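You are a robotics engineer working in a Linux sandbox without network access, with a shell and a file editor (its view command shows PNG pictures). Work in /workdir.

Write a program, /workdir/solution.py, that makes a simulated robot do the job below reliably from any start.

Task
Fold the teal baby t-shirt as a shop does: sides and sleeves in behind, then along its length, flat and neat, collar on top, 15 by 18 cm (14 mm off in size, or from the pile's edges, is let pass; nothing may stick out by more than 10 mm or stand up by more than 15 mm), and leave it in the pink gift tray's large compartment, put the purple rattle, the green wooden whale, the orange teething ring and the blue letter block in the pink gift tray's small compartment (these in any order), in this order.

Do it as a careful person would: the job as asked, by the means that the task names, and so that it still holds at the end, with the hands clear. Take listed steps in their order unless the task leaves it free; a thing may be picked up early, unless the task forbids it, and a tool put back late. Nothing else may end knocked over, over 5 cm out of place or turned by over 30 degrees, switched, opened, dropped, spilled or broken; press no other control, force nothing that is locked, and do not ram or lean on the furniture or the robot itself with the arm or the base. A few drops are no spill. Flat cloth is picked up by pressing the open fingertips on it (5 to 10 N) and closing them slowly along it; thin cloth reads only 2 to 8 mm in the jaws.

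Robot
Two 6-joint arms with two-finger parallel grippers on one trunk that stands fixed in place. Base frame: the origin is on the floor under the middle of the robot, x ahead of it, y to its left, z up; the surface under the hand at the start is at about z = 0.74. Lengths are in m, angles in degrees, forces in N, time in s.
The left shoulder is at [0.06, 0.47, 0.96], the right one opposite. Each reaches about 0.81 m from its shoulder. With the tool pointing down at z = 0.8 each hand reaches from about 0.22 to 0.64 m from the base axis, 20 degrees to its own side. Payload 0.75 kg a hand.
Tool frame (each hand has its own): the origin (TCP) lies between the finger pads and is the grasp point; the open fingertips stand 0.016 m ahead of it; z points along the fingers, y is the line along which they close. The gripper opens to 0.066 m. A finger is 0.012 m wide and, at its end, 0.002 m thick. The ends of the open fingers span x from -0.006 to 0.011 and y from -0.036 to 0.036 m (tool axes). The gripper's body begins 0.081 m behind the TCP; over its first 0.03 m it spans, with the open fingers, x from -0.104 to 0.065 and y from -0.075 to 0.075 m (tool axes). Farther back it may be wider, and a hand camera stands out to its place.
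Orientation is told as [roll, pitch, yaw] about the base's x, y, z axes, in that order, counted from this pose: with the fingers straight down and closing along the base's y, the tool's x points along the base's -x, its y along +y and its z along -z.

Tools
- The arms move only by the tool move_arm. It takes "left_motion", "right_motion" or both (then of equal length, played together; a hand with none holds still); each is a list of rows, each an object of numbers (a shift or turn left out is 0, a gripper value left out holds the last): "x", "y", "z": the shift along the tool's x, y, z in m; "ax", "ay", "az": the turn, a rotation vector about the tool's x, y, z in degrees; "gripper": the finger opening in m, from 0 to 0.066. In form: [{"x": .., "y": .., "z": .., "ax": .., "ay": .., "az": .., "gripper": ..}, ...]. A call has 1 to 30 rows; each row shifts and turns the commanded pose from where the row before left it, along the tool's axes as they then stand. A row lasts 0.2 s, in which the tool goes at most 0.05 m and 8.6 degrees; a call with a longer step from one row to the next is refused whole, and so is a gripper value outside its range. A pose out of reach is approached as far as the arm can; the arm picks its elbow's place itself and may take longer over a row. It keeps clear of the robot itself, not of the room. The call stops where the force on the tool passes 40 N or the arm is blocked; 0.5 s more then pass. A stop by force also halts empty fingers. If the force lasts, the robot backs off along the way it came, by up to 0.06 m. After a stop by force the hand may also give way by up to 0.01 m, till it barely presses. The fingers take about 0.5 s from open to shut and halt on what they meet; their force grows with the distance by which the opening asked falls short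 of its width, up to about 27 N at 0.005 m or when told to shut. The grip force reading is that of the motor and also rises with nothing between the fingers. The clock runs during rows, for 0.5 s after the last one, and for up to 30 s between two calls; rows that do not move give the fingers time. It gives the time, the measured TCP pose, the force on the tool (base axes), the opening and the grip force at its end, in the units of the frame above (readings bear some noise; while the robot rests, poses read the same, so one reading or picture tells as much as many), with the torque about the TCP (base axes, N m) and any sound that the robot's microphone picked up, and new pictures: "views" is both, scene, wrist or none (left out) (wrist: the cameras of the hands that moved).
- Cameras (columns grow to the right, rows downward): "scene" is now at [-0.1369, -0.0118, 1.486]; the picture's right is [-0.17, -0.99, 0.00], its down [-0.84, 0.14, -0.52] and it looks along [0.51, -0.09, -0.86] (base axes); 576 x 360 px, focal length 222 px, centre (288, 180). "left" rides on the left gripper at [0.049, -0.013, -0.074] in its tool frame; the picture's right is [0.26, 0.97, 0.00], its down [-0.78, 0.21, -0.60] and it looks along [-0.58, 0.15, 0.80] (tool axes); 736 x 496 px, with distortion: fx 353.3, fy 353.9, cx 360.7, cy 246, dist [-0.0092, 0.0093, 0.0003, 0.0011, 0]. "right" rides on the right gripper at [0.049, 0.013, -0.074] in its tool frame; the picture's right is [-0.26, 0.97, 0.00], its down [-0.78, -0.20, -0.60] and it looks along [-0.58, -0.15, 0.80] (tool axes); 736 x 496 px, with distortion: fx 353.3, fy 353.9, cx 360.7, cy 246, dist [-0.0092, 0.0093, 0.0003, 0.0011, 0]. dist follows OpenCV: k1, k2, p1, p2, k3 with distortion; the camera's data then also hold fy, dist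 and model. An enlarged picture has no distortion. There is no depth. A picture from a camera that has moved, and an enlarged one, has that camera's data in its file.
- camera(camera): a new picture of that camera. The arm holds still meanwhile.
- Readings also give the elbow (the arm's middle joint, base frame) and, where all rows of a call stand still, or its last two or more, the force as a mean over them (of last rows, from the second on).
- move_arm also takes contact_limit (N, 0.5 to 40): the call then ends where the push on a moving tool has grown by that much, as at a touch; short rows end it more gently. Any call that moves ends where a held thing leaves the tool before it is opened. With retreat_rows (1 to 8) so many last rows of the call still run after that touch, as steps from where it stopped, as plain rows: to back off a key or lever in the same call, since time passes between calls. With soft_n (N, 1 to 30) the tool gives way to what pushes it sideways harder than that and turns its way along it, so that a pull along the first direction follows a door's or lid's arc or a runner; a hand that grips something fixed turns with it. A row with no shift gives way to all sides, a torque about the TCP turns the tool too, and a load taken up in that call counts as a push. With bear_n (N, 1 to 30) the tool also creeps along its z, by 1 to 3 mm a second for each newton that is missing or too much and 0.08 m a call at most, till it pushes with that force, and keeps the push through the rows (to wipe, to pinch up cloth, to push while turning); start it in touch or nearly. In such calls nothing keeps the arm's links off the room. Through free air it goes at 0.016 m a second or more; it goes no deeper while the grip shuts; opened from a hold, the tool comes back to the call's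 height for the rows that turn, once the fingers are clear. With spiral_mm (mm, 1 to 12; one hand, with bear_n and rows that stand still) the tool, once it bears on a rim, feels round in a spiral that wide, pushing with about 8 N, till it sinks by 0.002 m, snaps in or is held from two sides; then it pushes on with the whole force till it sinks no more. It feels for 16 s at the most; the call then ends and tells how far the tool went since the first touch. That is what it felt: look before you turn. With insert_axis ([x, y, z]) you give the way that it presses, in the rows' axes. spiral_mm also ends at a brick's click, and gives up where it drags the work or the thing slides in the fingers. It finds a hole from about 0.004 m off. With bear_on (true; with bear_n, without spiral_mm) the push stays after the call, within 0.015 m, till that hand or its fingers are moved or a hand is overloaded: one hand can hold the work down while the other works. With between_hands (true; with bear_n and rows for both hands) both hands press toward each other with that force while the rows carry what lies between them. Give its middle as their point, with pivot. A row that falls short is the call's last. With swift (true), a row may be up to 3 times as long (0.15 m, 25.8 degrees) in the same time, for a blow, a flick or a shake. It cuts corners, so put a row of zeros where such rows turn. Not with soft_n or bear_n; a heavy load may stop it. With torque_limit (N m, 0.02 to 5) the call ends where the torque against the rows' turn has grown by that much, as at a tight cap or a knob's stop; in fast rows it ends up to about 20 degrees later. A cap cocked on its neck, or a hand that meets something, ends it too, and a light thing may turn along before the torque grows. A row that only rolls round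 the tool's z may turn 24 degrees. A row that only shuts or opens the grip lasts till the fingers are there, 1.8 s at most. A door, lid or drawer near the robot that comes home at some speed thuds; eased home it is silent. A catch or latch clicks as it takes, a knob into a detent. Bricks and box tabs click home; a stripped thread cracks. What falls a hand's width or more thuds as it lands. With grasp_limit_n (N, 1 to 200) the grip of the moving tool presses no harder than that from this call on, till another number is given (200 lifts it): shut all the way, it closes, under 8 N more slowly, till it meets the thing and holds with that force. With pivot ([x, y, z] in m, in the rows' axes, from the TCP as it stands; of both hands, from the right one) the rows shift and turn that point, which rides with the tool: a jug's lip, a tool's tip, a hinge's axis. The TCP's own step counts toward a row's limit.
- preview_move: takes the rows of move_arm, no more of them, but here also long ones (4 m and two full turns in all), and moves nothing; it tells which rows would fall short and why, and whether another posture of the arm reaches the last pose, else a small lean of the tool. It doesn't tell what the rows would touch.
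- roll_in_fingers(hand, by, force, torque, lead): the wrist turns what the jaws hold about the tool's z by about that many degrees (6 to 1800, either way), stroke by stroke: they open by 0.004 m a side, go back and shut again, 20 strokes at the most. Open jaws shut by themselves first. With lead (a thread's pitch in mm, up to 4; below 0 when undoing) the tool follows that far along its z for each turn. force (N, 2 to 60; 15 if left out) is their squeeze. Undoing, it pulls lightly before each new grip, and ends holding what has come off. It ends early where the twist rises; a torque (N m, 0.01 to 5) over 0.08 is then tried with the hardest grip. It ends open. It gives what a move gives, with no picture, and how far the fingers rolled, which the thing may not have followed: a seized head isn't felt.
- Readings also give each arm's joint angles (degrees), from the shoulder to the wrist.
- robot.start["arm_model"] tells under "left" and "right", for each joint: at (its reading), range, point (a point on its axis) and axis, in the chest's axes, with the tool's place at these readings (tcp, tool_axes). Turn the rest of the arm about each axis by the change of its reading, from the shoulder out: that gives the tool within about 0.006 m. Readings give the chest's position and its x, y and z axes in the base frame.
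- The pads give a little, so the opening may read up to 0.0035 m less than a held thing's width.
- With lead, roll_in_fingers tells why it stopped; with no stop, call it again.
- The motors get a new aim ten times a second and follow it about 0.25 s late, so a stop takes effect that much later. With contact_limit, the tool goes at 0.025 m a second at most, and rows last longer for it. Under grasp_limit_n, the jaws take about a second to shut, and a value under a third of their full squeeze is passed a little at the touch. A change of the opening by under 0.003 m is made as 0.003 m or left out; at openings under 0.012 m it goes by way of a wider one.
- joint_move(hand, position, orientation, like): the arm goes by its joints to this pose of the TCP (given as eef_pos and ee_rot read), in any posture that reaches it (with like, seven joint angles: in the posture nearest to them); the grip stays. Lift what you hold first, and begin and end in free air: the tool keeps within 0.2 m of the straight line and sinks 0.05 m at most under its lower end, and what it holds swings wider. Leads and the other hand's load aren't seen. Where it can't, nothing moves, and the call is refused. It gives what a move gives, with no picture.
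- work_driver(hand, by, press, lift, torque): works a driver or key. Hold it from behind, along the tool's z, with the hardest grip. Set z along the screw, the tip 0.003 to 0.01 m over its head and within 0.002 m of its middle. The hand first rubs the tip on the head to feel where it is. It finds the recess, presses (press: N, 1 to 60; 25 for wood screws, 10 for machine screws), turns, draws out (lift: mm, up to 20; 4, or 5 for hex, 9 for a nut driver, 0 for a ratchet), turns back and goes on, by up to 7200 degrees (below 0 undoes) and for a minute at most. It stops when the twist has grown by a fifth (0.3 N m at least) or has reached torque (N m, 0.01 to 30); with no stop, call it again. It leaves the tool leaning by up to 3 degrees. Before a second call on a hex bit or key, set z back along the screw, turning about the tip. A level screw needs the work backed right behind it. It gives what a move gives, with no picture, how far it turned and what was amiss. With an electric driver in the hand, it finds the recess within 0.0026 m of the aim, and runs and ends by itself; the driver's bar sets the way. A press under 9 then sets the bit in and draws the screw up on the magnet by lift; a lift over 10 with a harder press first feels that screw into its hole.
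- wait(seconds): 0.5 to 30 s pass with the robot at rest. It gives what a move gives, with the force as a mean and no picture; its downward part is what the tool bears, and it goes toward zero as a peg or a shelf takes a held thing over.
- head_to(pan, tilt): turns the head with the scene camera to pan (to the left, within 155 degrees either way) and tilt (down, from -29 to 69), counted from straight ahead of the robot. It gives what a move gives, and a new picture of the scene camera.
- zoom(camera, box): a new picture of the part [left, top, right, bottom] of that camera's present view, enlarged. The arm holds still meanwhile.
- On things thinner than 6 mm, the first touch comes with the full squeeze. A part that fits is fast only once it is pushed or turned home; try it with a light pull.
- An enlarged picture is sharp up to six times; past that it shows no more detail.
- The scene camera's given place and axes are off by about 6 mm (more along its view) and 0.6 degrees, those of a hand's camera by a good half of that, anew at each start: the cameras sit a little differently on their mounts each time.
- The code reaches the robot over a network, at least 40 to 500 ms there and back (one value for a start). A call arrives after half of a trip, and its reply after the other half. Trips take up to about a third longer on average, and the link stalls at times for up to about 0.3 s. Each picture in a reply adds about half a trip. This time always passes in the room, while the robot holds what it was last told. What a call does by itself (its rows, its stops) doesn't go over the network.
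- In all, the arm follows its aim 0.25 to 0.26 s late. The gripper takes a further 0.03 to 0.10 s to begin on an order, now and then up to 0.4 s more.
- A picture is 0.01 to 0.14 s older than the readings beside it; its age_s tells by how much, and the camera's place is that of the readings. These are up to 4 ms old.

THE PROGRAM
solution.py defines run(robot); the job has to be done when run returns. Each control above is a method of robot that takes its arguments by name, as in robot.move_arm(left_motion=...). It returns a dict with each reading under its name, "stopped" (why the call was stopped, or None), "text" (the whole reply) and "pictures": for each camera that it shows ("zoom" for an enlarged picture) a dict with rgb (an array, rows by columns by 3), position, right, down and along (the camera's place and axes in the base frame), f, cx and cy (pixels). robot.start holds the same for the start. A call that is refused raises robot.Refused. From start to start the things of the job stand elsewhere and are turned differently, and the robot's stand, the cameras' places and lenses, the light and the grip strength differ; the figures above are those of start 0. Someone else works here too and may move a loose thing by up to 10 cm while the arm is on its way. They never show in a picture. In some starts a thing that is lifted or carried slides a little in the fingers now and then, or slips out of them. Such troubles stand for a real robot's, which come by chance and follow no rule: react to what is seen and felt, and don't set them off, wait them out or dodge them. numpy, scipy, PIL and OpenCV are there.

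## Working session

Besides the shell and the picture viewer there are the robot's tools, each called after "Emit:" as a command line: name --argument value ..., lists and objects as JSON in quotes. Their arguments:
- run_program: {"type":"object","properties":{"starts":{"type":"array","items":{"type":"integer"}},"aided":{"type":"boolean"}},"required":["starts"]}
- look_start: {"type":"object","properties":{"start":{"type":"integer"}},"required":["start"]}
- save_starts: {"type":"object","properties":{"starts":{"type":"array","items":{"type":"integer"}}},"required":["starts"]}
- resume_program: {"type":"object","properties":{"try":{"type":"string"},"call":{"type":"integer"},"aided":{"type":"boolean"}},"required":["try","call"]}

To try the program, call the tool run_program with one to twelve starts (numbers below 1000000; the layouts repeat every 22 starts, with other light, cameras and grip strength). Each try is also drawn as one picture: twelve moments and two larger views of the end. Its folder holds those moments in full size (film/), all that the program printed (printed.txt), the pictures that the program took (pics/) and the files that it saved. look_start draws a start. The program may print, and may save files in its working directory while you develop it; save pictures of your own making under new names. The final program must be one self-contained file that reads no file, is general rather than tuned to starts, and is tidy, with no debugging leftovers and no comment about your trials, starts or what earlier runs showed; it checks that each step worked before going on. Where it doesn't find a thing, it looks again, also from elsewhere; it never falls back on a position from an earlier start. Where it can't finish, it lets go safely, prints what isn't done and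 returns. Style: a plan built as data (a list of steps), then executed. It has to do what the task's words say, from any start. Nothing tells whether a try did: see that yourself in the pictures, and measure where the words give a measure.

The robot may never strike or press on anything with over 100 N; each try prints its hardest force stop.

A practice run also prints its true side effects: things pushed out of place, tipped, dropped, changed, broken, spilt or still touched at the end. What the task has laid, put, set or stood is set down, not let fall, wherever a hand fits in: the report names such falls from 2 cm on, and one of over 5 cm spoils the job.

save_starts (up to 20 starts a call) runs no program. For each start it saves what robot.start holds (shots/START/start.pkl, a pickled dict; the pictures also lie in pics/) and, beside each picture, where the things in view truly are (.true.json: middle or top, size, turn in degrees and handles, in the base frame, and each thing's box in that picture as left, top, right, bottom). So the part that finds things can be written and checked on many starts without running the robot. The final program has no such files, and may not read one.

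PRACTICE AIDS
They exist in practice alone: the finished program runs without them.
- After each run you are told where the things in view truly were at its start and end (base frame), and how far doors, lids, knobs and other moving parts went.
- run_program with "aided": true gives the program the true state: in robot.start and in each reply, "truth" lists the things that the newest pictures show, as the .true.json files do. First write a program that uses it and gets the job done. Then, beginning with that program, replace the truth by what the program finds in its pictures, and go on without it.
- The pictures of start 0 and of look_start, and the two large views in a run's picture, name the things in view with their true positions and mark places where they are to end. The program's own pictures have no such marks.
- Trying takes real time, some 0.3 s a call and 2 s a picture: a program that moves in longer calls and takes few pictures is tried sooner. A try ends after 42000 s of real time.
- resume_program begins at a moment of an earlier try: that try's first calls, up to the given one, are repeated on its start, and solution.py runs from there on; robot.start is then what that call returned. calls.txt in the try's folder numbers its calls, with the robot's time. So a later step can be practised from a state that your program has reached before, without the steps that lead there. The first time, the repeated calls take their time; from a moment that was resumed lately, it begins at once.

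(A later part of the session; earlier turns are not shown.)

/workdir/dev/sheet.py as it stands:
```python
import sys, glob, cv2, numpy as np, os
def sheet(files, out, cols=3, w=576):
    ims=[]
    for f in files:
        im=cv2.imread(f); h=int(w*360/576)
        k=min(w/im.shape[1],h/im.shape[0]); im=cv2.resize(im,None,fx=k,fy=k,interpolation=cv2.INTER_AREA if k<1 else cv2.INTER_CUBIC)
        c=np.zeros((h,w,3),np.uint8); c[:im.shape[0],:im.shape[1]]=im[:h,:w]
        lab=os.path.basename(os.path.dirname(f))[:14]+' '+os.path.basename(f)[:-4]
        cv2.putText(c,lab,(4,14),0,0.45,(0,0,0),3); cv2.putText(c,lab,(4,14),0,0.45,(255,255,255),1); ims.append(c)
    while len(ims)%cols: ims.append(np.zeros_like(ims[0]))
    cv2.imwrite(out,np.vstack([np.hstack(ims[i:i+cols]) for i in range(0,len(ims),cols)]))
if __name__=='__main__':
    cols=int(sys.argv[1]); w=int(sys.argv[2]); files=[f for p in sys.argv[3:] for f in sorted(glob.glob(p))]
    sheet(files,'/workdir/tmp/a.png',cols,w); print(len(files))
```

```bash
cd /workdir && ls && ls dev runs && wc -l dev/* && cat dev/core.py
```

```text
dev
pics
runs
shots
solution.py
start0
tmp
dev:
an1.py
an2.py
an3.py
an4.py
an5.py
an6.py
an7.py
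an8.py
base.py
cloth.py
core.py
e1.py
e2.py
e3.py
e4.py
e5.py
e6.py
e7.py
e8.py
e9.py
sheet.py

runs:
003_start1
004_start0
005_start0
006_start0
006_start10
006_start3
006_start7
007_start110
007_start132
007_start22
007_start44
007_start66
007_start88
008_start0
009_start110
009_start132
009_start22
009_start44
009_start66
009_start88
010_start110
010_start132
010_start154
010_start176
010_start22
010_start44
010_start66
010_start88
011_start22
011_start44
011_start66
011_start88
012_start114
012_start26
012_start4
012_start48
012_start70
012_start92
   11 dev/an1.py
   54 dev/an2.py
   18 dev/an3.py
   38 dev/an4.py
   30 dev/an5.py
   31 dev/an6.py
    8 dev/an7.py
   15 dev/an8.py
  110 dev/base.py
  115 dev/cloth.py
  521 dev/core.py
   22 dev/e1.py
   19 dev/e2.py
   67 dev/e3.py
   37 dev/e4.py
   47 dev/e5.py
   43 dev/e6.py
   25 dev/e7.py
   47 dev/e8.py
   31 dev/e9.py
   14 dev/sheet.py
 1303 total
import cv2
import numpy as np
from scipy.optimize import least_squares
from scipy.spatial.transform import Rotation
import time, os, pickle  #dbg

# ---------------------------------------------------------------- geometry

TABLE = 0.74                    # height of the table top
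CLOTH = TABLE + 0.004           # height of the flat shirt's edge
UP = np.array([0.0, 0.0, 1.0])
DOWN = np.diag([-1.0, 1.0, -1.0])   # tool axes with the fingers straight down
HANDS = ("left", "right")
SIDE = {"left": 1, "right": -1}
OTHER = {"left": "right", "right": "left"}


class Failure(Exception):
    """A step could not be done."""


def vec(*values):
    return np.array(values, float)


def turn(rotvec):
    return Rotation.from_rotvec(rotvec).as_matrix()


def rotvec(matrix):
    return Rotation.from_matrix(matrix).as_rotvec()


def orient(heading, tilt=0.0, roll=0.0):
    """Tool axes: fingers down, leaning by tilt toward heading, closing across it."""
    return Rotation.from_euler("ZYX", [heading, -tilt, roll], degrees=True).as_matrix() @ DOWN


def unit(degrees):
    return vec(np.cos(np.radians(degrees)), np.sin(np.radians(degrees)), 0.0)


def bearing(direction):
    return np.degrees(np.arctan2(direction[1], direction[0]))


def wrap(angle, period=360.0):
    return (angle + period / 2) % period - period / 2


class Frame:
    """A place on the table: u runs along the angle, v to its left."""

    def __init__(self, x, y, angle):
        self.origin, self.angle = vec(x, y, TABLE), angle
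        self.u, self.v = unit(angle), unit(angle + 90)

    def at(self, u, v, height=0.0):
        return self.origin + u * self.u + v * self.v + height * UP

    def local(self, points):
        offset = np.asarray(points)[..., :2] - self.origin[:2]
        return np.stack([offset @ self.u[:2], offset @ self.v[:2]], -1)
    def __repr__(self): return 'Frame(%.4f, %.4f, %.1f)' % (*self.origin[:2], self.angle)  #dbg


def outline_distance(points, polygon):
    """Signed distance of 2D points from a closed polygon."""
    edge = np.roll(polygon, -1, 0) - polygon
    offset = points[:, None] - polygon
    share = np.clip((offset * edge).sum(-1) / (edge * edge).sum(-1), 0, 1)
    offset = offset - share[..., None] * edge
    distance = np.hypot(offset[..., 0], offset[..., 1])
    rows, nearest = np.arange(len(points)), distance.argmin(1)
    edge, offset = edge[nearest], offset[rows, nearest]
    return distance[rows, nearest] * np.sign(edge[:, 0] * offset[:, 1] - edge[:, 1] * offset[:, 0])


# -------------------------------------------------------------- kinematics

UPPER_ARM, FOREARM, HAND = 0.3059, 0.3, 0.216   # HAND: wrist to fingertips
TIP = 0.016                                     # fingertips ahead of the TCP
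TOOL_IN_WRIST = np.array([[0.0, 0, 1], [0, 1, 0], [-1, 0, 0]])
STIFFNESS = vec(60, 265, 227, 14, 40, 14)       # of the joints, N m per radian


class Arm:
    """One arm. A pose is (middle of the fingertips, tool axes)."""

    def __init__(self, name, reply):
        self.name = name
        self.shoulder = vec(*reply["chest position"]) + vec(*reply["arm_model"][name]["point"][1])
        self.errors = np.zeros(12)          # joint zeros, camera shift, camera turn
        self.command = self.reading(reply)  # as the motors count it
        self.trim = np.zeros(3)             # added to every aim, against friction and sag
        self.aim = self.command

    def reading(self, reply):
        axes = Rotation.from_euler("xyz", reply[self.name + "_ee_rot"], degrees=True).as_matrix() @ DOWN
        return vec(*reply[self.name + "_eef_pos"]) + TIP * axes[:, 2], axes

    def joints(self, pose):
        wrist = pose[0] - HAND * pose[1][:, 2] - self.shoulder
        out, span = np.hypot(wrist[0], wrist[1]), np.linalg.norm(wrist)
        azimuth = np.arctan2(wrist[1], wrist[0])
        cosine = (UPPER_ARM ** 2 + span ** 2 - FOREARM ** 2) / (2 * UPPER_ARM * span)
        upper = np.arctan2(wrist[2], out) + np.arccos(np.clip(cosine, -1, 1))
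        fore = np.arctan2(wrist[2] - UPPER_ARM * np.sin(upper), out - UPPER_ARM * np.cos(upper))
        base = Rotation.from_euler("ZY", [azimuth, -fore]).as_matrix()
        hand = Rotation.from_matrix(base.T @ pose[1] @ TOOL_IN_WRIST.T).as_euler("XYX")
        return vec(azimuth, upper, fore - upper, *hand)

    def pose(self, joints):
        azimuth, upper, fore = joints[0], joints[1], joints[1] + joints[2]
        axes = (Rotation.from_euler("ZY", [azimuth, -fore]) * Rotation.from_euler("XYX", joints[3:])).as_matrix()
        axes = axes @ TOOL_IN_WRIST
        out = UPPER_ARM * np.cos(upper) + FOREARM * np.cos(fore)
        height = UPPER_ARM * np.sin(upper) + FOREARM * np.sin(fore)
        return self.shoulder + vec(out * np.cos(azimuth), out * np.sin(azimuth), height) + HAND * axes[:, 2], axes

    def true(self, read):
        return self.pose(self.joints(read) + self.errors[:6])

    def as_read(self, true):
        return self.pose(self.joints(true) - self.errors[:6])

    def pushing(self, pose, force):
        """The aim at which the soft joints keep the fingertips at the pose while they push with the force."""
        joints = self.joints(pose)
        levers = np.array([self.pose(joints + step)[0] - self.pose(joints)[0] for step in 1e-5 * np.eye(6)]) / 1e-5
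        return self.pose(joints + levers @ force / STIFFNESS)

    def reaches(self, pose):
        span = np.linalg.norm(pose[0] - HAND * pose[1][:, 2] - self.shoulder)
        return span < 0.583 and self.joints(pose)[1] > np.radians(13.5)

    def leaned(self, tip, axes, toward=None, most=48):
        """The pose with the least further lean (outward, or toward a heading) that is in reach."""
        toward = bearing(tip - self.shoulder) if toward is None else toward
        for lean in np.arange(0, most + 0.1, 1.0):
            pose = tip, turn(np.radians(lean) * unit(toward - 90)) @ axes
            if self.reaches(pose):
                break
        return pose

    def level(self, tip, heading, most=48):
        """A pose in reach whose fingers close along the table, across the heading."""
        outward = abs(wrap(bearing(tip - self.shoulder) - heading)) < 90
        return self.leaned(tip, orient(heading), heading if outward else heading + 180, most)


# ----------------------------------------------------------------- cameras

class View:
    """A picture with its camera's corrected place and axes."""

    def __init__(self, picture, arm=None, reply=None):
        self.rgb, self.arm = picture["rgb"], arm
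        self.focal = vec(picture["f"], picture.get("fy", picture["f"]))
        self.centre = vec(picture["cx"], picture["cy"])
        self.dist = np.array(picture.get("dist", np.zeros(5)), float)
        left, _, right = np.linalg.svd(np.stack([picture["right"], picture["down"], picture["along"]], 1))
        self.given = vec(*picture["position"]), left @ right
        if arm:
            read = arm.reading(reply)
            self.joints = arm.joints(read)
            self.given = read[1].T @ (self.given[0] - read[0]), read[1].T @ self.given[1]
        self.place, self.axes = self.given

    def correct(self, errors):
        """Apply a mount's shift and turn, preceded for a hand camera by the joint zeros."""
        self.place, self.axes = self.given[0] + errors[-6:-3], turn(errors[-3:]) @ self.given[1]
        if self.arm:
            self.tool = self.arm.pose(self.joints + errors[:6])
            self.place, self.axes = self.tool[0] + self.tool[1] @ self.place, self.tool[1] @ self.axes
        return self

    def rays(self, pixels):
        flat = (np.atleast_2d(pixels) + 0.5 - self.centre) / self.focal
        if self.dist.any():
            flat = cv2.undistortPoints(flat[:, None], np.eye(3), self.dist)[:, 0]
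        return np.column_stack([flat, np.ones(len(flat))])

    def meet(self, rays, height):
        rays = rays @ self.axes.T
        return self.place + rays * ((height - self.place[2]) / np.minimum(rays[:, 2], -1e-3))[:, None]

    def points(self, pixels, height):
        return self.meet(self.rays(pixels), height)

    def pixels(self, points):
        local = (np.atleast_2d(points) - self.place) @ self.axes
        flat = local[:, :2] / np.maximum(local[:, 2:], 1e-3)
        radius2 = (flat ** 2).sum(1, keepdims=True)
        return flat * (1 + self.dist[0] * radius2 + self.dist[1] * radius2 ** 2) * self.focal + self.centre - 0.5

    def shares(self):
        """Red, green and blue shares of each pixel, and its brightness."""
        rgb = cv2.GaussianBlur(self.rgb, (0, 0), 0.8).astype(np.float32)
        total = rgb.sum(-1) + 1
        return rgb[..., 0] / total, rgb[..., 1] / total, rgb[..., 2] / total, total


def box(size):
    return np.ones((size, size), np.uint8)


def cloth_mask(view):
    red, green, blue, total = view.shares()
    mask = (green - red > 0.09) & (blue - red > 0.07) & (abs(green - blue) < 0.085) & (total > 80)
    return cv2.morphologyEx(mask.astype(np.uint8), cv2.MORPH_OPEN, box(3))


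def table_mask(view):
    red, green, blue, total = view.shares()
    mask = (red - blue > 0.05) & (green - blue > 0.05) & (abs(red - green) < 0.06) & (total > 170)
    return mask.astype(np.uint8)


def cloth_edge(view, ground=None, count=150):
    """Pixels (to a fraction) where the shirt borders on the ground, by default the table."""
    cloth = cloth_mask(view)
    ground = table_mask(view) if ground is None else ground
    outlines = [c[:, 0] for c in cv2.findContours(cloth, cv2.RETR_EXTERNAL, cv2.CHAIN_APPROX_NONE)[0]
                if cv2.contourArea(c) > 300]
    if not outlines:
        return np.zeros((0, 2))
    col, row = np.concatenate(outlines).T
    beside = cv2.dilate(cv2.erode(ground, box(3)), box(11))
    foreign = cv2.dilate(cv2.erode(1 - (cloth | ground), box(5)), box(13))
    keep = (beside[row, col] > 0) & (foreign[row, col] == 0)
    keep &= (col > 4) & (row > 4) & (col < cloth.shape[1] - 5) & (row < cloth.shape[0] - 5)
    stride = max(1, keep.sum() // count)
    col, row = col[keep][::stride], row[keep][::stride]
    if not len(col):
        return np.zeros((0, 2))
    soft = cv2.GaussianBlur(cloth.astype(np.float32), (0, 0), 2)
    normal = -np.stack([cv2.Sobel(soft, -1, 1, 0)[row, col], cv2.Sobel(soft, -1, 0, 1)[row, col]], -1)
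    normal /= np.linalg.norm(normal, axis=1, keepdims=True) + 1e-9
    pixels, steps = np.column_stack([col, row]), np.arange(-3, 4.01, 0.25)
    across = (pixels[:, None] + steps[:, None] * normal[:, None]).astype(np.float32)
    red = cv2.GaussianBlur(view.rgb[..., 0].astype(np.float32), (0, 0), 0.8)
    rise = np.maximum(np.diff(cv2.remap(red, across[..., 0], across[..., 1], cv2.INTER_LINEAR), axis=1), 0) ** 2
    return pixels + normal * (rise @ (steps[1:] - 0.125) / (rise.sum(1) + 1e-9))[:, None]


# The flat shirt's outline: u from the hem to the collar, v to the side.
HALF_SHIRT = np.array([(0.0, 0.1356), (0.2055, 0.1358), (0.1911, 0.1729), (0.2666, 0.2208), (0.2955, 0.1717),
                       (0.3151, 0.1331), (0.3475, 0.0593), (0.3585, 0.0462), (0.3474, 0.0243)])
SHIRT = np.concatenate([HALF_SHIRT, [(0.3442, 0.0)], HALF_SHIRT[::-1] * [1, -1]])
SHIRT_MIDDLE = 0.183


def fit_outline(points, polygon, guess, within=0.004):
    """The frame in which the polygon fits the points, and the share of points that lie on it."""
    state = vec(*guess.origin[:2], guess.angle)
    for scale in (0.01, within / 4):
        fit = least_squares(lambda s: outline_distance(Frame(*s).local(points), polygon) / scale, state,
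                            x_scale=[0.01, 0.01, 3], loss="cauchy", max_nfev=30)
        state = fit.x
    return Frame(*state), np.mean(abs(fit.fun) < 4)


def fingertip_corners(views):
    """The outer corner of each open fingertip: (point in tool axes, pixel) pairs."""
    brightest = np.max([cv2.GaussianBlur(view.rgb, (0, 0), 0.7).max(-1) for view in views], 0).astype(np.float32)
    view, found = views[0], []
    for side in (1, -1):
        corner = vec(0.008, 0.033 * side, 0)
        col, row = np.round(view.pixels(view.tool[0] + view.tool[1] @ corner)[0]).astype(int)
        patch = cv2.resize(brightest[row - 40:row + 40, col - 40:col + 40], None, fx=4, fy=4)
        dark = patch < (np.percentile(patch, 4) + np.percentile(patch, 50)) / 2
        count, labels, stats, _ = cv2.connectedComponentsWithStats(dark.astype(np.uint8))
        if count > 1:
            rows, cols = np.nonzero(labels == 1 + stats[1:, 4].argmax())
            score = -rows - cols * side * (0.15 if side == SIDE[view.arm.name] else 1.0)
            best = score > score.max() - 2
            found.append((corner, (vec(cols[best].mean(), rows[best].mean()) + 0.5) / 4 - 40.5 + (col, row)))
    return found


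# ------------------------------------------------------------------- robot

OPEN = 0.066


class Rig:
    """The robot, moved and read in true base coordinates."""

    def __init__(self, robot):
        self.robot, self.reply = robot, robot.start
        self.arms = {hand: Arm(hand, robot.start) for hand in HANDS}
        self.scene_errors = np.zeros(6)
        self.scene = View(robot.start["pictures"]["scene"])
        self.t0 = time.time(); self.count = 0; self.trace = []; self.truth = robot.start.get('truth')  #dbg

    def where(self, hand):
        return self.arms[hand].true(self.arms[hand].reading(self.reply))

    def force(self, hand):
        return vec(*self.reply.get(hand + "_mean force", self.reply[hand + "_contact_force"]))

    def opening(self, hand):
        return self.reply[hand + "_opening"]

    def play(self, paths, **options):
        """Run {hand: [(tip, axes, opening or None), ...]}, a row each. Returns why it stopped, or None."""
        length = max(map(len, paths.values()))
        at = {hand: self.arms[hand].aim for hand in paths}
        rows = {hand: [] for hand in paths}
        for k in range(length):
            goals = {hand: path[min(k, len(path) - 1)] for hand, path in paths.items()}
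            for hand, part in self.line(at, goals, 0.042, 8).items():
                rows[hand] += [(tip, axes, goals[hand][2]) for tip, axes, _ in part]
            at = goals
        for first in range(0, len(next(iter(rows.values()))), 30):
            motions, commands = {}, {}
            for hand in paths:
                arm = self.arms[hand]
                commands[hand], motions[hand + "_motion"] = arm.command, []
                for tip, axes, opening in rows[hand][first:first + 30]:
                    before, after = commands[hand], arm.as_read((tip + arm.trim, axes))
                    shift = before[1].T @ (after[0] - TIP * after[1][:, 2] - before[0] + TIP * before[1][:, 2])
                    spin = np.degrees(rotvec(before[1].T @ after[1]))
                    row = {key: round(float(value), 6)
                           for key, value in zip(("x", "y", "z", "ax", "ay", "az"), (*shift, *spin))}
                    motions[hand + "_motion"].append(row if opening is None else {**row, "gripper": float(opening)})
                    commands[hand] = after
            self.reply = self.robot.move_arm(**motions, **options)
            for hand, command in commands.items():
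                arm = self.arms[hand]
                arm.command = command
                if self.reply["stopped"] or hand + " hand out of reach" in self.reply["text"]:
                    arm.command, arm.trim = arm.reading(self.reply), np.zeros(3)
                tip, axes = arm.true(arm.command)
                arm.aim = tip - arm.trim, axes
            self.log_move(paths)  #dbg
            if self.reply["stopped"]:
                return self.reply["stopped"]
        return None

    def line(self, starts, goals, step=0.035, spin=7.5, opening=None):
        """Straight paths of equal length from starts to goals."""
        spins = {hand: rotvec(starts[hand][1].T @ goals[hand][1]) for hand in goals}
        rows = int(np.ceil(max(max(np.linalg.norm(goals[hand][0] - starts[hand][0]) / step,
                                   np.degrees(np.linalg.norm(spins[hand])) / spin, 1) for hand in goals)))
        return {hand: [(starts[hand][0] + (goals[hand][0] - starts[hand][0]) * k / rows,
                        starts[hand][1] @ turn(spins[hand] * k / rows), opening) for k in range(1, rows + 1)]
                for hand in goals}

    def go(self, *stages, step=0.035, spin=7.5, opening=None, rest=0, **options):
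        """Move through the stages, each {hand: pose}, in straight lines."""
        at = {hand: self.arms[hand].aim for stage in stages for hand in stage}
        paths = {hand: [] for hand in at}
        for stage in stages:
            for hand, path in self.line(at, {**at, **stage}, step, spin, opening).items():
                paths[hand] += path
            at.update(stage)
        return self.play({hand: path + path[-1:] * rest for hand, path in paths.items()}, **options)

    def shifted(self, hands, shift):
        return {hand: (self.arms[hand].aim[0] + shift, self.arms[hand].aim[1]) for hand in hands}

    def jaws(self, hands, openings, **options):
        return self.play({hand: [(*self.arms[hand].aim, opening) for opening in openings] for hand in hands},
                         **options)

    def settle(self, hands, within=0.0015, weights=(1, 1, 1), tries=3):
        """Trim the commands until the fingertips stand at their aims."""
        for _ in range(tries):
            misses = {hand: (self.arms[hand].aim[0] - self.where(hand)[0]) * weights for hand in hands}
            misses = {hand: miss for hand, miss in misses.items() if np.linalg.norm(miss) > within}
            if not misses:
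                return
            for hand, miss in misses.items():
                self.arms[hand].trim = np.clip(self.arms[hand].trim + miss, -0.015, 0.015)
            self.jaws(misses, [None])

    def turn_head(self, pan, tilt):
        self.reply = self.robot.head_to(pan=pan, tilt=tilt)
        self.scene = View(self.reply["pictures"]["scene"]).correct(self.scene_errors)

    def look(self, point, width):
        """An enlarged scene picture that spans about this width at the point."""
        rows, cols = self.scene.rgb.shape[:2]
        half = width / 2 * self.scene.focal[0] / ((point - self.scene.place) @ self.scene.axes[:, 2])
        half = np.clip(half, cols / 12, cols / 2) * vec(1, rows / cols)
        middle = np.clip(self.scene.pixels(point)[0], half, vec(cols, rows) - half)
        reply = self.robot.zoom(camera="scene", box=[int(round(v)) for v in (*(middle - half), *(middle + half))])
        self.truth = reply.get('truth')  #dbg
        return View(reply["pictures"]["zoom"]).correct(self.scene_errors)

    def look_with(self, hand):
        picture = self.robot.camera(camera=hand)["pictures"][hand]
        return View(picture, self.arms[hand], self.reply).correct(self.arms[hand].errors)

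    def calibrate(self, scene_views, hand_views, shirt):
        """Find the arms' and cameras' errors that make all views agree on the flat shirt."""
        views = scene_views + hand_views["left"] + hand_views["right"]
        rays = [view.rays(pixels) if len(pixels) else np.zeros((0, 3))
                for view in views for pixels in [cloth_edge(view, count=70)]]
        corners = {hand: fingertip_corners(hand_views[hand]) for hand in HANDS}
        arm_spread = vec(0.012, 0.006, 0.008, 0.04, 0.025, 0.04, *[0.002] * 3, *[0.005] * 3)
        spread = np.concatenate([[0.004] * 3, [0.007] * 3, arm_spread, arm_spread])
        parts = {None: slice(3, 9), self.arms["left"]: slice(9, 21), self.arms["right"]: slice(21, 33)}

        def misfit(state, scale):
            frame, terms = Frame(*state[:3]), [state[3:] / spread]
            for view, ray in zip(views, rays):
                view.correct(state[parts[view.arm]])
                error = outline_distance(frame.local(view.meet(ray, CLOTH)), SHIRT) / scale
                terms.append(0.4 * np.sign(error) * np.sqrt(np.log1p(error ** 2)))
            for hand in HANDS:
                view = hand_views[hand][0]
                for corner, pixel in corners[hand]:
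                    error = (view.pixels(view.tool[0] + view.tool[1] @ corner)[0] - pixel) / 8000 / scale
                    terms.append(3 * np.arctan(error / 3))
            return np.concatenate(terms)

        state = np.concatenate([shirt.origin[:2], [shirt.angle], np.zeros(30)])
        for scale in (0.015, 0.004, 0.0012):
            state = least_squares(misfit, state, args=(scale,), x_scale=[0.01, 0.01, 1, *spread], max_nfev=8).x
        misfit(state, scale)
        shirt = Frame(*state[:3])
        agreement = [np.mean(abs(outline_distance(shirt.local(view.meet(ray, CLOTH)), SHIRT)) < 0.004)
                     for view, ray in zip(views, rays) if len(ray)]
        self.scene_errors = state[parts[None]]
        self.scene.correct(self.scene_errors)
        for arm in self.arms.values():
            arm.errors, arm.trim = state[parts[arm]], np.zeros(3)
            arm.aim = arm.true(arm.command)
        self.note('calib', shirt, np.round(agreement, 2), [len(r) for r in rays], '\n ', np.round(state[3:9] * ([1000] * 3 + [57.3] * 3), 1), *[np.round(a.errors * ([57.3] * 6 + [1000] * 3 + [57.3] * 3), 1) for a in self.arms.values()])  #dbg
        return shirt, agreement
#dbg{
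    def note(self, *a):
        with open('log.txt', 'a') as f: print('#', *a, file=f)
    def log_move(self, hs):
        import inspect
        names = [f.function for f in inspect.stack(0)[2:6] if f.function not in ('play', 'go', 'jaws', '<lambda>')]
        o = '%-9s w%.0f t%.1f' % (names[0][:9], time.time()-self.t0, self.reply['time'])
        for h in hs:
            a = self.arms[h]; p, R = self.where(h)
            o += ' | %s %s e%s r%s F%s o%.1f g%.0f' % (h[0], np.round(p*1000).astype(int), np.round((p-a.aim[0])*1000).astype(int), np.round(np.degrees(rotvec(R@a.aim[1].T))).astype(int), np.round(self.force(h)).astype(int), self.opening(h)*1000, self.reply[h+'_grasp_force'])
        extra = [l for l in self.reply['text'].split('\n') if not l.startswith(('left_', 'right_', 'time', 'chest', 'head', 'left joints', 'right joints'))]
        with open('log.txt', 'a') as f: print(o, self.reply['stopped'] or '', *[e[:200] for e in extra if not self.reply['stopped']], file=f)
        with open('trace.pkl', 'ab') as f: pickle.dump((names[0], {k: v for k, v in self.reply.items() if k not in ('pictures', 'truth')}, {h: (a.command, a.aim, a.trim, a.errors) for h, a in self.arms.items()}, self.scene_errors), f)
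    def keep(self, view, tag):
        self.count += 1; cv2.imwrite('d%03d_%s.jpg' % (self.count, tag), view.rgb[..., ::-1], [cv2.IMWRITE_JPEG_QUALITY, 95])
        with open('views.pkl', 'ab') as f: pickle.dump((self.count, tag, {k: (v.name if k == 'arm' and v else v) for k, v in view.__dict__.items() if k != 'rgb'}), f)
        return view
    def snap(self, tag, point, width=0.55): return self.keep(self.look(point, width), tag)
    def snap_hand(self, tag, hand): return self.keep(self.look_with(hand), tag + '_' + hand[0])
    def lean(self, R): return round(float(np.degrees(np.arccos(np.clip(-R[2, 2], -1, 1)))))
    def thing(self, name):
        for t in self.truth or []:
            if t['name'].endswith(name): return t
#dbg}


#dbg{
def start_no(): return int(os.getcwd().split('start')[-1].split('_')[0])
def run_no(): return int(os.path.basename(os.getcwd()).split('_')[0])
def restored(robot, folder, pan=0, tilt=52):
    first = pickle.load(open('/workdir/shots/4/start.pkl', 'rb')); now = robot.start
    robot.start = first; rig = Rig(robot); robot.start = now
    recs = []
    with open('/workdir/runs/%s/trace.pkl' % folder, 'rb') as f:
        while True:
            try: recs.append(pickle.load(f))
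            except EOFError: break
    rec = [r for r in recs if r[1]['time'] <= now.get('time', 1e9) + 1e-6][-1]
    rig.reply, rig.scene_errors = rec[1], rec[3]
    for h, a in rig.arms.items(): a.command, a.aim, a.trim, a.errors = rec[2][h]
    rig.turn_head(pan, tilt)
    return rig
#dbg}


def park_pose(hand):
    return vec(0.3, 0.46 * SIDE[hand], 0.97), orient(0)


def find_shirt(rig):
    """The flat shirt's frame, with its origin in the middle of the hem."""
    for point, width in ((vec(0.45, 0.03, TABLE), 0.85), (vec(0.45, 0.03, TABLE), 1.4)):
        view = rig.look(point, width)
        count, labels, stats, _ = cv2.connectedComponentsWithStats(cloth_mask(view))
        edge = cloth_edge(view)
        if count < 2 or len(edge) < 40:
            continue
        rows, cols = np.nonzero(labels == 1 + stats[1:, 4].argmax())
        middle = view.points(vec(cols.mean(), rows.mean()), CLOTH)[0]
        fits = [fit_outline(view.points(edge, CLOTH), SHIRT, Frame(*(middle - SHIRT_MIDDLE * unit(a))[:2], a), 0.01)
                for a in (0, -30, 30)]
        shirt, share = max(fits, key=lambda fit: fit[1])
        if share > 0.6:
            return shirt
    raise Failure("the flat shirt is not to be seen")


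# Places over the shirt from which the left hand's camera sees its outline: u, v, height, heading, tilt.
SURVEY = [(0.03, 0.19, 0.19, -40, 0), (0.03, 0.0, 0.13, 5, 0), (0.15, 0.09, 0.09, -30, 0),
          (0.21, 0.19, 0.11, -95, 0), (0.17, 0.0, 0.11, -50, 22)]


def survey(rig):
    rig.turn_head(0, 52)
    rig.go({hand: park_pose(hand) for hand in HANDS}, opening=OPEN, step=0.04)
    shirt = find_shirt(rig)
    scene_views = [rig.look(shirt.at(0.17, 0), 0.65)]
    hand_views = {hand: [] for hand in HANDS}
    for hand in HANDS:
        for u, v, height, heading, tilt in SURVEY:
            tip = shirt.at(u, v * SIDE[hand], height)
            tip[0] = max(tip[0], 0.28)
            rig.go({hand: rig.arms[hand].leaned(tip, orient(heading * SIDE[hand], tilt))}, step=0.04, rest=1)
            hand_views[hand].append(rig.look_with(hand))
        rig.go({hand: park_pose(hand)}, step=0.04)
    scene_views.append(rig.look(shirt.at(0.17, 0), 0.65))
    shirt, agreement = rig.calibrate(scene_views, hand_views, shirt)
    return shirt
```

```bash
cd /workdir && cat dev/cloth.py dev/e8.py dev/e9.py
```

```text
# ------------------------------------------------------------ cloth moves

def lower(rig, poses, heights, opening=None):
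    """Bring the hands down over their poses in stages, trimming away what they miss sideways."""
    def above(height):
        return {hand: rig.arms[hand].leaned(tip + height * UP, axes) if height > 0.05 else (tip + height * UP, axes)
                for hand, (tip, axes) in poses.items()}
    rig.go(above(0.075), above(heights[0]), opening=opening)
    for height in heights[1:]:
        for hand in poses:
            arm = rig.arms[hand]
            arm.trim = np.clip(arm.trim + 0.8 * (arm.aim[0] - rig.where(hand)[0]) * (1, 1, 0), -0.012, 0.012)
        rig.go(above(height), step=0.01)


def press(rig, poses, force):
    rig.go(poses, {hand: rig.arms[hand].pushing(pose, -force * UP) for hand, pose in poses.items()},
           step=0.006, rest=2)


def withdraw(rig, hands):
    """Lift the hands and park them, the one nearer to the robot first."""
    for hand in hands:
        rig.arms[hand].trim = np.zeros(3)
    rig.go({hand: rig.arms[hand].leaned(rig.arms[hand].aim[0] * (1, 1, 0) + (TABLE + 0.1) * UP, rig.arms[hand].aim[1])
            for hand in hands}, step=0.02)
    first = min(hands, key=lambda hand: rig.arms[hand].aim[0][0])
    tip, axes = rig.arms[first].aim
    rig.go({first: (tip + vec(0, 0.14 * SIDE[first], 0.03), axes)}, {hand: park_pose(hand) for hand in hands}, step=0.04)


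def between(first, last, share):
    return Frame(*(first.origin + share * (last.origin - first.origin))[:2],
                 first.angle + share * wrap(last.angle - first.angle))


def slide(rig, frame, goal, spots):
    """Press the open hands on the cloth at {hand: (u, v, height)} and slide it from its frame to the goal."""
    def poses(at):
        return {hand: rig.arms[hand].level(at.at(*spot), at.angle - 45 * SIDE[hand]) for hand, spot in spots.items()}
    start, end = poses(frame), poses(goal)
    lower(rig, start, [0.035, 0.015], OPEN)
    press(rig, start, 4)
    offsets = {hand: rig.where(hand)[0] - start[hand][0] for hand in spots}
    rig.go(*[{hand: rig.arms[hand].pushing(pose, -4 * UP) for hand, pose in poses(between(frame, goal, k)).items()}
             for k in (1 / 3, 2 / 3, 1)], step=0.012, spin=3)
    misses = {hand: (end[hand][0] + offsets[hand] - rig.where(hand)[0]) * (1, 1, 0) for hand in spots}
    rig.go({hand: (rig.arms[hand].aim[0] + misses[hand], rig.arms[hand].aim[1]) for hand in spots}, step=0.012)
    withdraw(rig, list(spots))


def pinch(rig, grasps, width, force):
    """Pinch up an edge with each hand, {hand: (point for the inner finger, outward direction, tool axes)}."""
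    poses = {hand: (point + out * width / 2, axes) for hand, (point, out, axes) in grasps.items()}
    lower(rig, poses, [0.036, 0.02, 0.009], width)
    press(rig, poses, force)
    for h in grasps: rig.snap_hand('press', h)  #dbg
    for _ in range(3):
        start = max(map(rig.opening, grasps))
        if not rig.jaws(grasps, [*np.arange(start - 0.005, 0.008, -0.005), 0.0, 0.0]):
            break
    for h in grasps: rig.snap_hand('shut', h)  #dbg
    return all(rig.opening(hand) > 0.0008 for hand in grasps)


def rolled(axes, out, degrees):
    """The axes turned so that the finger on the outward side stands lower."""
    return turn(np.radians(degrees) * np.cross(UP, out)) @ axes


def carry_over(rig, starts, ends, apex, rows=18):
    """Take pinched cloth along arches, from the start poses to the end poses."""
    paths = {}
    for hand in starts:
        (first, axes), (last, end_axes) = starts[hand], ends[hand]
        rise, path = apex * np.linalg.norm(last - first) / 2, []
        for k in np.linspace(0, 1, rows + 1)[1:]:
            share = (1 - np.cos(np.pi * k)) / 2
            tip = first + (last - first) * share + UP * (rise * np.sin(np.pi * k) + 0.008 * (1 - k))
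            path.append((*rig.arms[hand].leaned(tip, axes @ turn(rotvec(axes.T @ end_axes) * share)), None))
        paths[hand] = path
        rig.arms[hand].trim = np.zeros(3)
    rig.go({hand: path[0][:2] for hand, path in paths.items()}, step=0.015)
    rig.play({hand: path[1:] for hand, path in paths.items()})


def folded_outline(folds):
    """The shirt's outline, cut along the folds {side: (slope, offset)}."""
    polygon = SHIRT
    for side, line in folds.items():
        beyond, cut = side * polygon[:, 1] - np.polyval(line, polygon[:, 0]), []
        for k, point in enumerate(polygon):
            if beyond[k] * beyond[k - 1] < 0:
                cut.append(point + (polygon[k - 1] - point) * beyond[k] / (beyond[k] - beyond[k - 1]))
            if beyond[k] <= 0:
                cut.append(point)
        polygon = np.array(cut)
    return polygon


def measure_fold(rig, guess, folds, side, tag='half'):
    """The shirt's frame as its other half shows it, and the line of the fold on this side (None if hidden)."""
    view = rig.look(guess.at(0.17, 0), 0.6)
    rig.keep(view, tag)  #dbg
    points, shirt = view.points(cloth_edge(view, count=400), CLOTH), guess
    outline = folded_outline({other: line for other, line in folds.items() if other != side})
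    for _ in range(2):
        shirt, share = fit_outline(points[side * shirt.local(points)[:, 1] < 0.02], outline, shirt, 0.006)
    u, v = shirt.local(points).T
    on_fold = (side * v > 0.04) & (u > 0.02) & (u < 0.31)
    line = np.polyfit(u[on_fold], side * v[on_fold], 1) if on_fold.sum() > 10 else None
    rig.note(tag, shirt, round(share, 2), len(points), 'fold', None if line is None else (np.round(np.polyval(line, [0.03, 0.24]), 4), np.round([u[on_fold].min(), u[on_fold].max()], 2)))  #dbg
    return shirt, line

def start_no(): return int(os.getcwd().split('start')[-1])

def fold_side(rig, shirt, folds, hand, P, line=(0, 0.076), under=(0.006, 0.006)):
    s = SIDE[hand]; other = OTHER[hand]; a = shirt.angle
    grasps, creases = {}, {}
    for h, (u, v), skew, z in ((hand, (0.229, 0.197), 32, under[0]), (other, (P['hu'], 0.1356), 0, under[1])):
        out = unit(a + s * (90 + skew))
        point = shirt.at(u, s * v, 0.002) - out * P['depth']
        creases[h] = *shirt.local(point), skew, z
        axes = rig.arms[h].leaned(point + 0.01 * out, rolled(orient(a + s * skew), out, P['roll']), a)[1]
        grasps[h] = point, out, axes
    def ends(shirt, short, high):
        poses = {}
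        for h, (u, v, skew, z) in creases.items():
            goal = shirt.at(u, s * (2 * np.polyval(line, u) + P['slack'] + short) - v, z + 0.006 + high)
            poses[h] = rig.arms[h].level(goal, shirt.angle - s * skew)
            if h == other: poses[h] = goal, rolled(poses[h][1], s * shirt.v, -P['eroll'])
        return poses
    ok = pinch(rig, grasps, P['depth'] + P['gap'], P['press'])
    rig.note('tilts', [rig.lean(g[2]) for g in grasps.values()], [rig.lean(e[1]) for e in ends(shirt, 0, 0).values()])
    carry_over(rig, {h: (rig.where(h)[0], g[2]) for h, g in grasps.items()}, ends(shirt, 0.02, 0.012), P['apex'])
    shirt, _ = measure_fold(rig, shirt, folds, s, 'short')
    rig.go(ends(shirt, 0, 0), step=0.008)
    for h in grasps: rig.snap_hand('end', h)
    rig.jaws(grasps, [0.012, 0.024, 0.024])
    withdraw(rig, HANDS)
    shirt, folds[s] = measure_fold(rig, shirt, folds, s, 'done'); rig.note(rig.thing('shirt')['top_z'])
    return shirt

def work_frame(s, hu, ang=22, x=0.278, y=0.056):
    p = vec(x, s * y, 0) - Frame(0, 0, s * ang).at(hu, s * 0.13)
    return Frame(p[0], p[1], s * ang)

def run(robot):
    rig = Rig(robot); k = start_no() // 22
    shirt = survey(rig); folds = {}
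    P = dict(depth=0.014, gap=0.006, press=6, hu=0.03, apex=0.7, roll=8, slack=0.01, eroll=0)
    P.update({0: {}, 1: dict(depth=0.019), 2: dict(depth=0.011, eroll=25), 3: dict(roll=4, press=8), 4: dict(roll=12, eroll=25), 5: dict(hu=0.018, eroll=25, apex=0.9)}[k])
    goal = work_frame(1, P['hu'])
    slide(rig, shirt, goal, {h: (0.17, 0.09 * SIDE[h], 0.004) for h in HANDS})
    shirt = find_shirt(rig); rig.note('goal', goal, 'got', shirt)
    shirt = fold_side(rig, shirt, folds, 'left', P)
    goal = work_frame(-1, P['hu'], 14)
    slide(rig, shirt, goal, {'left': (0.23, 0.05, 0.010), 'right': (0.12, -0.095, 0.004)})
    shirt, line = measure_fold(rig, goal, folds, 1, 'slid'); rig.note('goal', goal)
    shirt = fold_side(rig, shirt, folds, 'right', P, np.array([0, 0.152]) - folds[1], (0.014, 0.006))

def find_strip(rig, guess, folds, tag='strip'):
    view = rig.keep(rig.look(guess.at(0.17, 0), 0.6), tag)
    shirt, share = fit_outline(view.points(cloth_edge(view, count=400), CLOTH), folded_outline(folds), guess, 0.006)
    rig.note(tag, shirt, share)
    return shirt

def fold_length(rig, shirt, folds, P):
    a = shirt.angle; grasps, ends = {}, {}
    for h in HANDS:
        s = SIDE[h]; v = s * (np.polyval(folds[s], 0.01) - P['inset'])
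        v_end = s * (np.polyval(folds[s], 0.33) - P['inset'])
        axes = orient(a - s * 90, P['tilt'])
        grasps[h] = shirt.at(P['depth'], v, 0.004), -shirt.u, rolled(axes, -shirt.u, P['roll'])
        ends[h] = rig.arms[h].leaned(shirt.at(P['hem'] - P['depth'], v_end, 0.022), axes, a)
    rig.note('tilts', [rig.lean(e[1]) for e in ends.values()])
    pinch(rig, grasps, P['depth'] + P['gap'], P['press'])
    carry_over(rig, {h: (rig.where(h)[0], g[2]) for h, g in grasps.items()}, ends, P['apex'], 24)
    rig.snap('end', shirt.at(0.25, 0), 0.4)
    for h in grasps: rig.snap_hand('end', h)
    rig.jaws(grasps, [0.014, 0.03, 0.03])
    rig.go({h: rig.arms[h].leaned(rig.arms[h].aim[0] + vec(0, 0.015 * SIDE[h], 0.07), rig.arms[h].aim[1]) for h in HANDS}, step=0.02)
    rig.go({h: park_pose(h) for h in HANDS}, step=0.04)
    rig.snap('done', shirt.at(0.25, 0), 0.4); rig.note(rig.thing('shirt'))

def run(robot):
    rig = restored(robot, '012_start114')
    folds = {1: np.polyfit([0.03, 0.24], [0.084, 0.0749], 1), -1: np.polyfit([0.03, 0.24], [0.0812, 0.0809], 1)}
    shirt = find_strip(rig, Frame(0.2811, 0.0599, -11.5), folds)
    P = dict(depth=0.022, gap=0.007, press=8, roll=8, tilt=28, inset=0.024, hem=0.355, apex=0.65)
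    fold_length(rig, shirt, folds, P)
```

Emit:
resume_program --try "012_start114" --call 81 --aided true

```text
start 114: the program ran to its end; ended at 163 s after 21 calls; force stops 1, the hardest at 51 N; side effects: none; picture: runs/013_start114/film.png
truly, at the start (base frame, m): pink gift tray's large compartment top [0.453, -0.375, 0.744], turned -77.0 degrees; teal baby t-shirt middle [0.443, 0.006, 0.742], its own corners (two of the hem, then the upper outer ends) [[0.261, -0.13, 0.742], [0.26, 0.139, 0.744], [0.529, 0.215, 0.743], [0.531, -0.203, 0.743]], the middle of its top edge [0.603, 0.007, 0.742], 100% lying open; purple rattle middle [0.358, 0.433, 0.756], turned 87.0 degrees; pink gift tray's small compartment top [0.616, -0.339, 0.744], turned -77.0 degrees; green wooden whale middle [0.73, 0.289, 0.75], turned 135.0 degrees; orange teething ring middle [0.611, 0.297, 0.748], turned -146.0 degrees; blue letter block middle [0.475, 0.469, 0.758], turned -139.0 degrees
truly, at the end (base frame, m): pink gift tray's large compartment top [0.453, -0.375, 0.744], turned -77.0 degrees; teal baby t-shirt middle [0.533, 0.002, 0.752], its own corners (two of the hem, then the upper outer ends) [[0.633, -0.047, 0.742], [0.644, 0.014, 0.743], [0.521, -0.044, 0.748], [0.537, 0.053, 0.754]], the middle of its top edge [0.608, 0.005, 0.742], 29% lying open; purple rattle middle [0.358, 0.433, 0.756], turned 87.0 degrees; pink gift tray's small compartment top [0.616, -0.339, 0.744], turned -77.0 degrees; green wooden whale middle [0.73, 0.289, 0.75], turned 135.0 degrees; orange teething ring middle [0.611, 0.297, 0.748], turned -146.0 degrees; blue letter block middle [0.475, 0.469, 0.758], turned -139.0 degrees; pink gift tray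 middle [0.51, -0.362, 0.765], turned -77.0 degrees; blue marble box middle [0.34, -0.755, 0.758], turned -85.0 degrees; green puzzle box middle [0.44, -0.755, 0.758], turned -93.0 degrees
```

```bash
cd /workdir && cat runs/013_start114/log.txt && ls runs/013_start114 && cat runs/013_start114/printed.txt | head
```

```text
# strip Frame(0.2808, 0.0574, -11.5) 0.9540816326530612
# tilts [39, 29]
lower     w4 t128.5 | l [301 119 781] e[1 4 1] r[0 0 0] F[-4  5  4] o29.3 g0 | r [277   2 785] e[1 2 5] r[0 0 0] F[-1 -2  3] o29.3 g0 
lower     w5 t129.5 | l [300 115 764] e[0 0 0] r[0 0 0] F[-4  4  4] o29.3 g0 | r [276   2 771] e[0 2 7] r[1 0 0] F[0 1 3] o29.3 g0 
lower     w9 t130.5 | l [301 115 754] e[ 1 -1  1] r[0 0 0] F[-3  3  4] o29.3 g0 | r [277   1 759] e[0 1 6] r[0 0 0] F[0 0 3] o29.3 g0 
press     w21 t132.5 | l [301 114 748] e[ 5 -8 12] r[-2 -1  1] F[-5 10 25] o29.9 g2 | r [277  -1 748] e[ 5 10 17] r[ 3 -1 -1] F[1 3 8] o29.0 g0 
pinch     w44 t134.0 | l [298 114 748] e[0 0 0] r[0 0 0] F[-9 13 28] o11.1 g1 | r [274   0 748] e[0 0 0] r[0 0 0] F[ 0  3 10] o12.6 g2 stopped in row 3 (left hand): the force on the tool passed its limit at 51 N (the readings are from after the stop); the commanded pose is now the measured one
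pinch     w107 t139.8 | l [298 113 749] e[0 0 1] r[0 0 0] F[ 2 -2  2] o4.0 g13 | r [275   1 749] e[1 1 1] r[1 0 0] F[1 1 2] o4.6 g5  stops so far: 1, the hardest at 51 N
carry_ove w118 t141.0 | l [293 115 763] e[-6  2 -8] r[1 1 0] F[ 1 -3 -5] o3.8 g12 | r [274  -4 760] e[ -2  -5 -11] r[-1  1  0] F[-1  0 -6] o4.3 g5  stops so far: 1, the hardest at 51 N
carry_ove w163 t146.3 | l [612  37 759] e[-5 -1 -3] r[ 0  1 -1] F[-14   8   5] o3.8 g12 | r [589 -62 759] e[-6  2 -3] r[0 1 0] F[-8 -4  4] o4.3 g4  stops so far: 1, the hardest at 51 N
fold_leng w245 t157.4 | l [615  36 761] e[-2 -1 -1] r[0 0 0] F[-3  2  4] o29.5 g0 | r [591 -63 758] e[-5  1 -4] r[0 1 0] F[1 1 1] o30.3 g0  stops so far: 1, the hardest at 51 N
fold_leng w255 t158.8 | l [612  51 810] e[ -4  -1 -22] r[1 2 0] F[ 16 -10  -6] o29.8 g0 | r [590 -79 812] e[ -6   0 -20] r[0 2 0] F[15  9 -4] o30.3 g0  stops so far: 1, the hardest at 51 N
fold_leng w257 t162.6 | l [303 459 966] e[ 3 -1 -4] r[-1  0  0] F[7 0 1] o29.8 g0 | r [ 299 -458  966] e[-1  2 -4] r[1 0 0] F[6 0 1] o30.3 g0  stops so far: 1, the hardest at 51 N
# {'name': 'teal baby t-shirt', 'centre': [0.533, 0.002, 0.752], 'corners': [[0.622, -0.086, 0.745], [0.645, 0.051, 0.749], [0.472, 0.084, 0.754], [0.454, -0.061, 0.747]], 'top_z': 0.775, 'own_corners': [[0.633, -0.047, 0.742], [0.644, 0.014, 0.743], [0.521, -0.044, 0.748], [0.537, 0.053, 0.754]], 'lies_open': 0.29, 'neck': [0.608, 0.005, 0.742]}
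calls.txt
d001_strip.jpg
d002_press_l.jpg
d003_press_r.jpg
d004_shut_l.jpg
d005_shut_r.jpg
d006_end.jpg
d007_end_l.jpg
d008_end_r.jpg
d009_done.jpg
film
film.png
log.txt
pics
printed.txt
solution.py
trace.pkl
views.pkl
```

```bash
cd /workdir && python3 dev/sheet.py 3 560 'runs/013_start114/d0*.jpg'
```

```text
9
```

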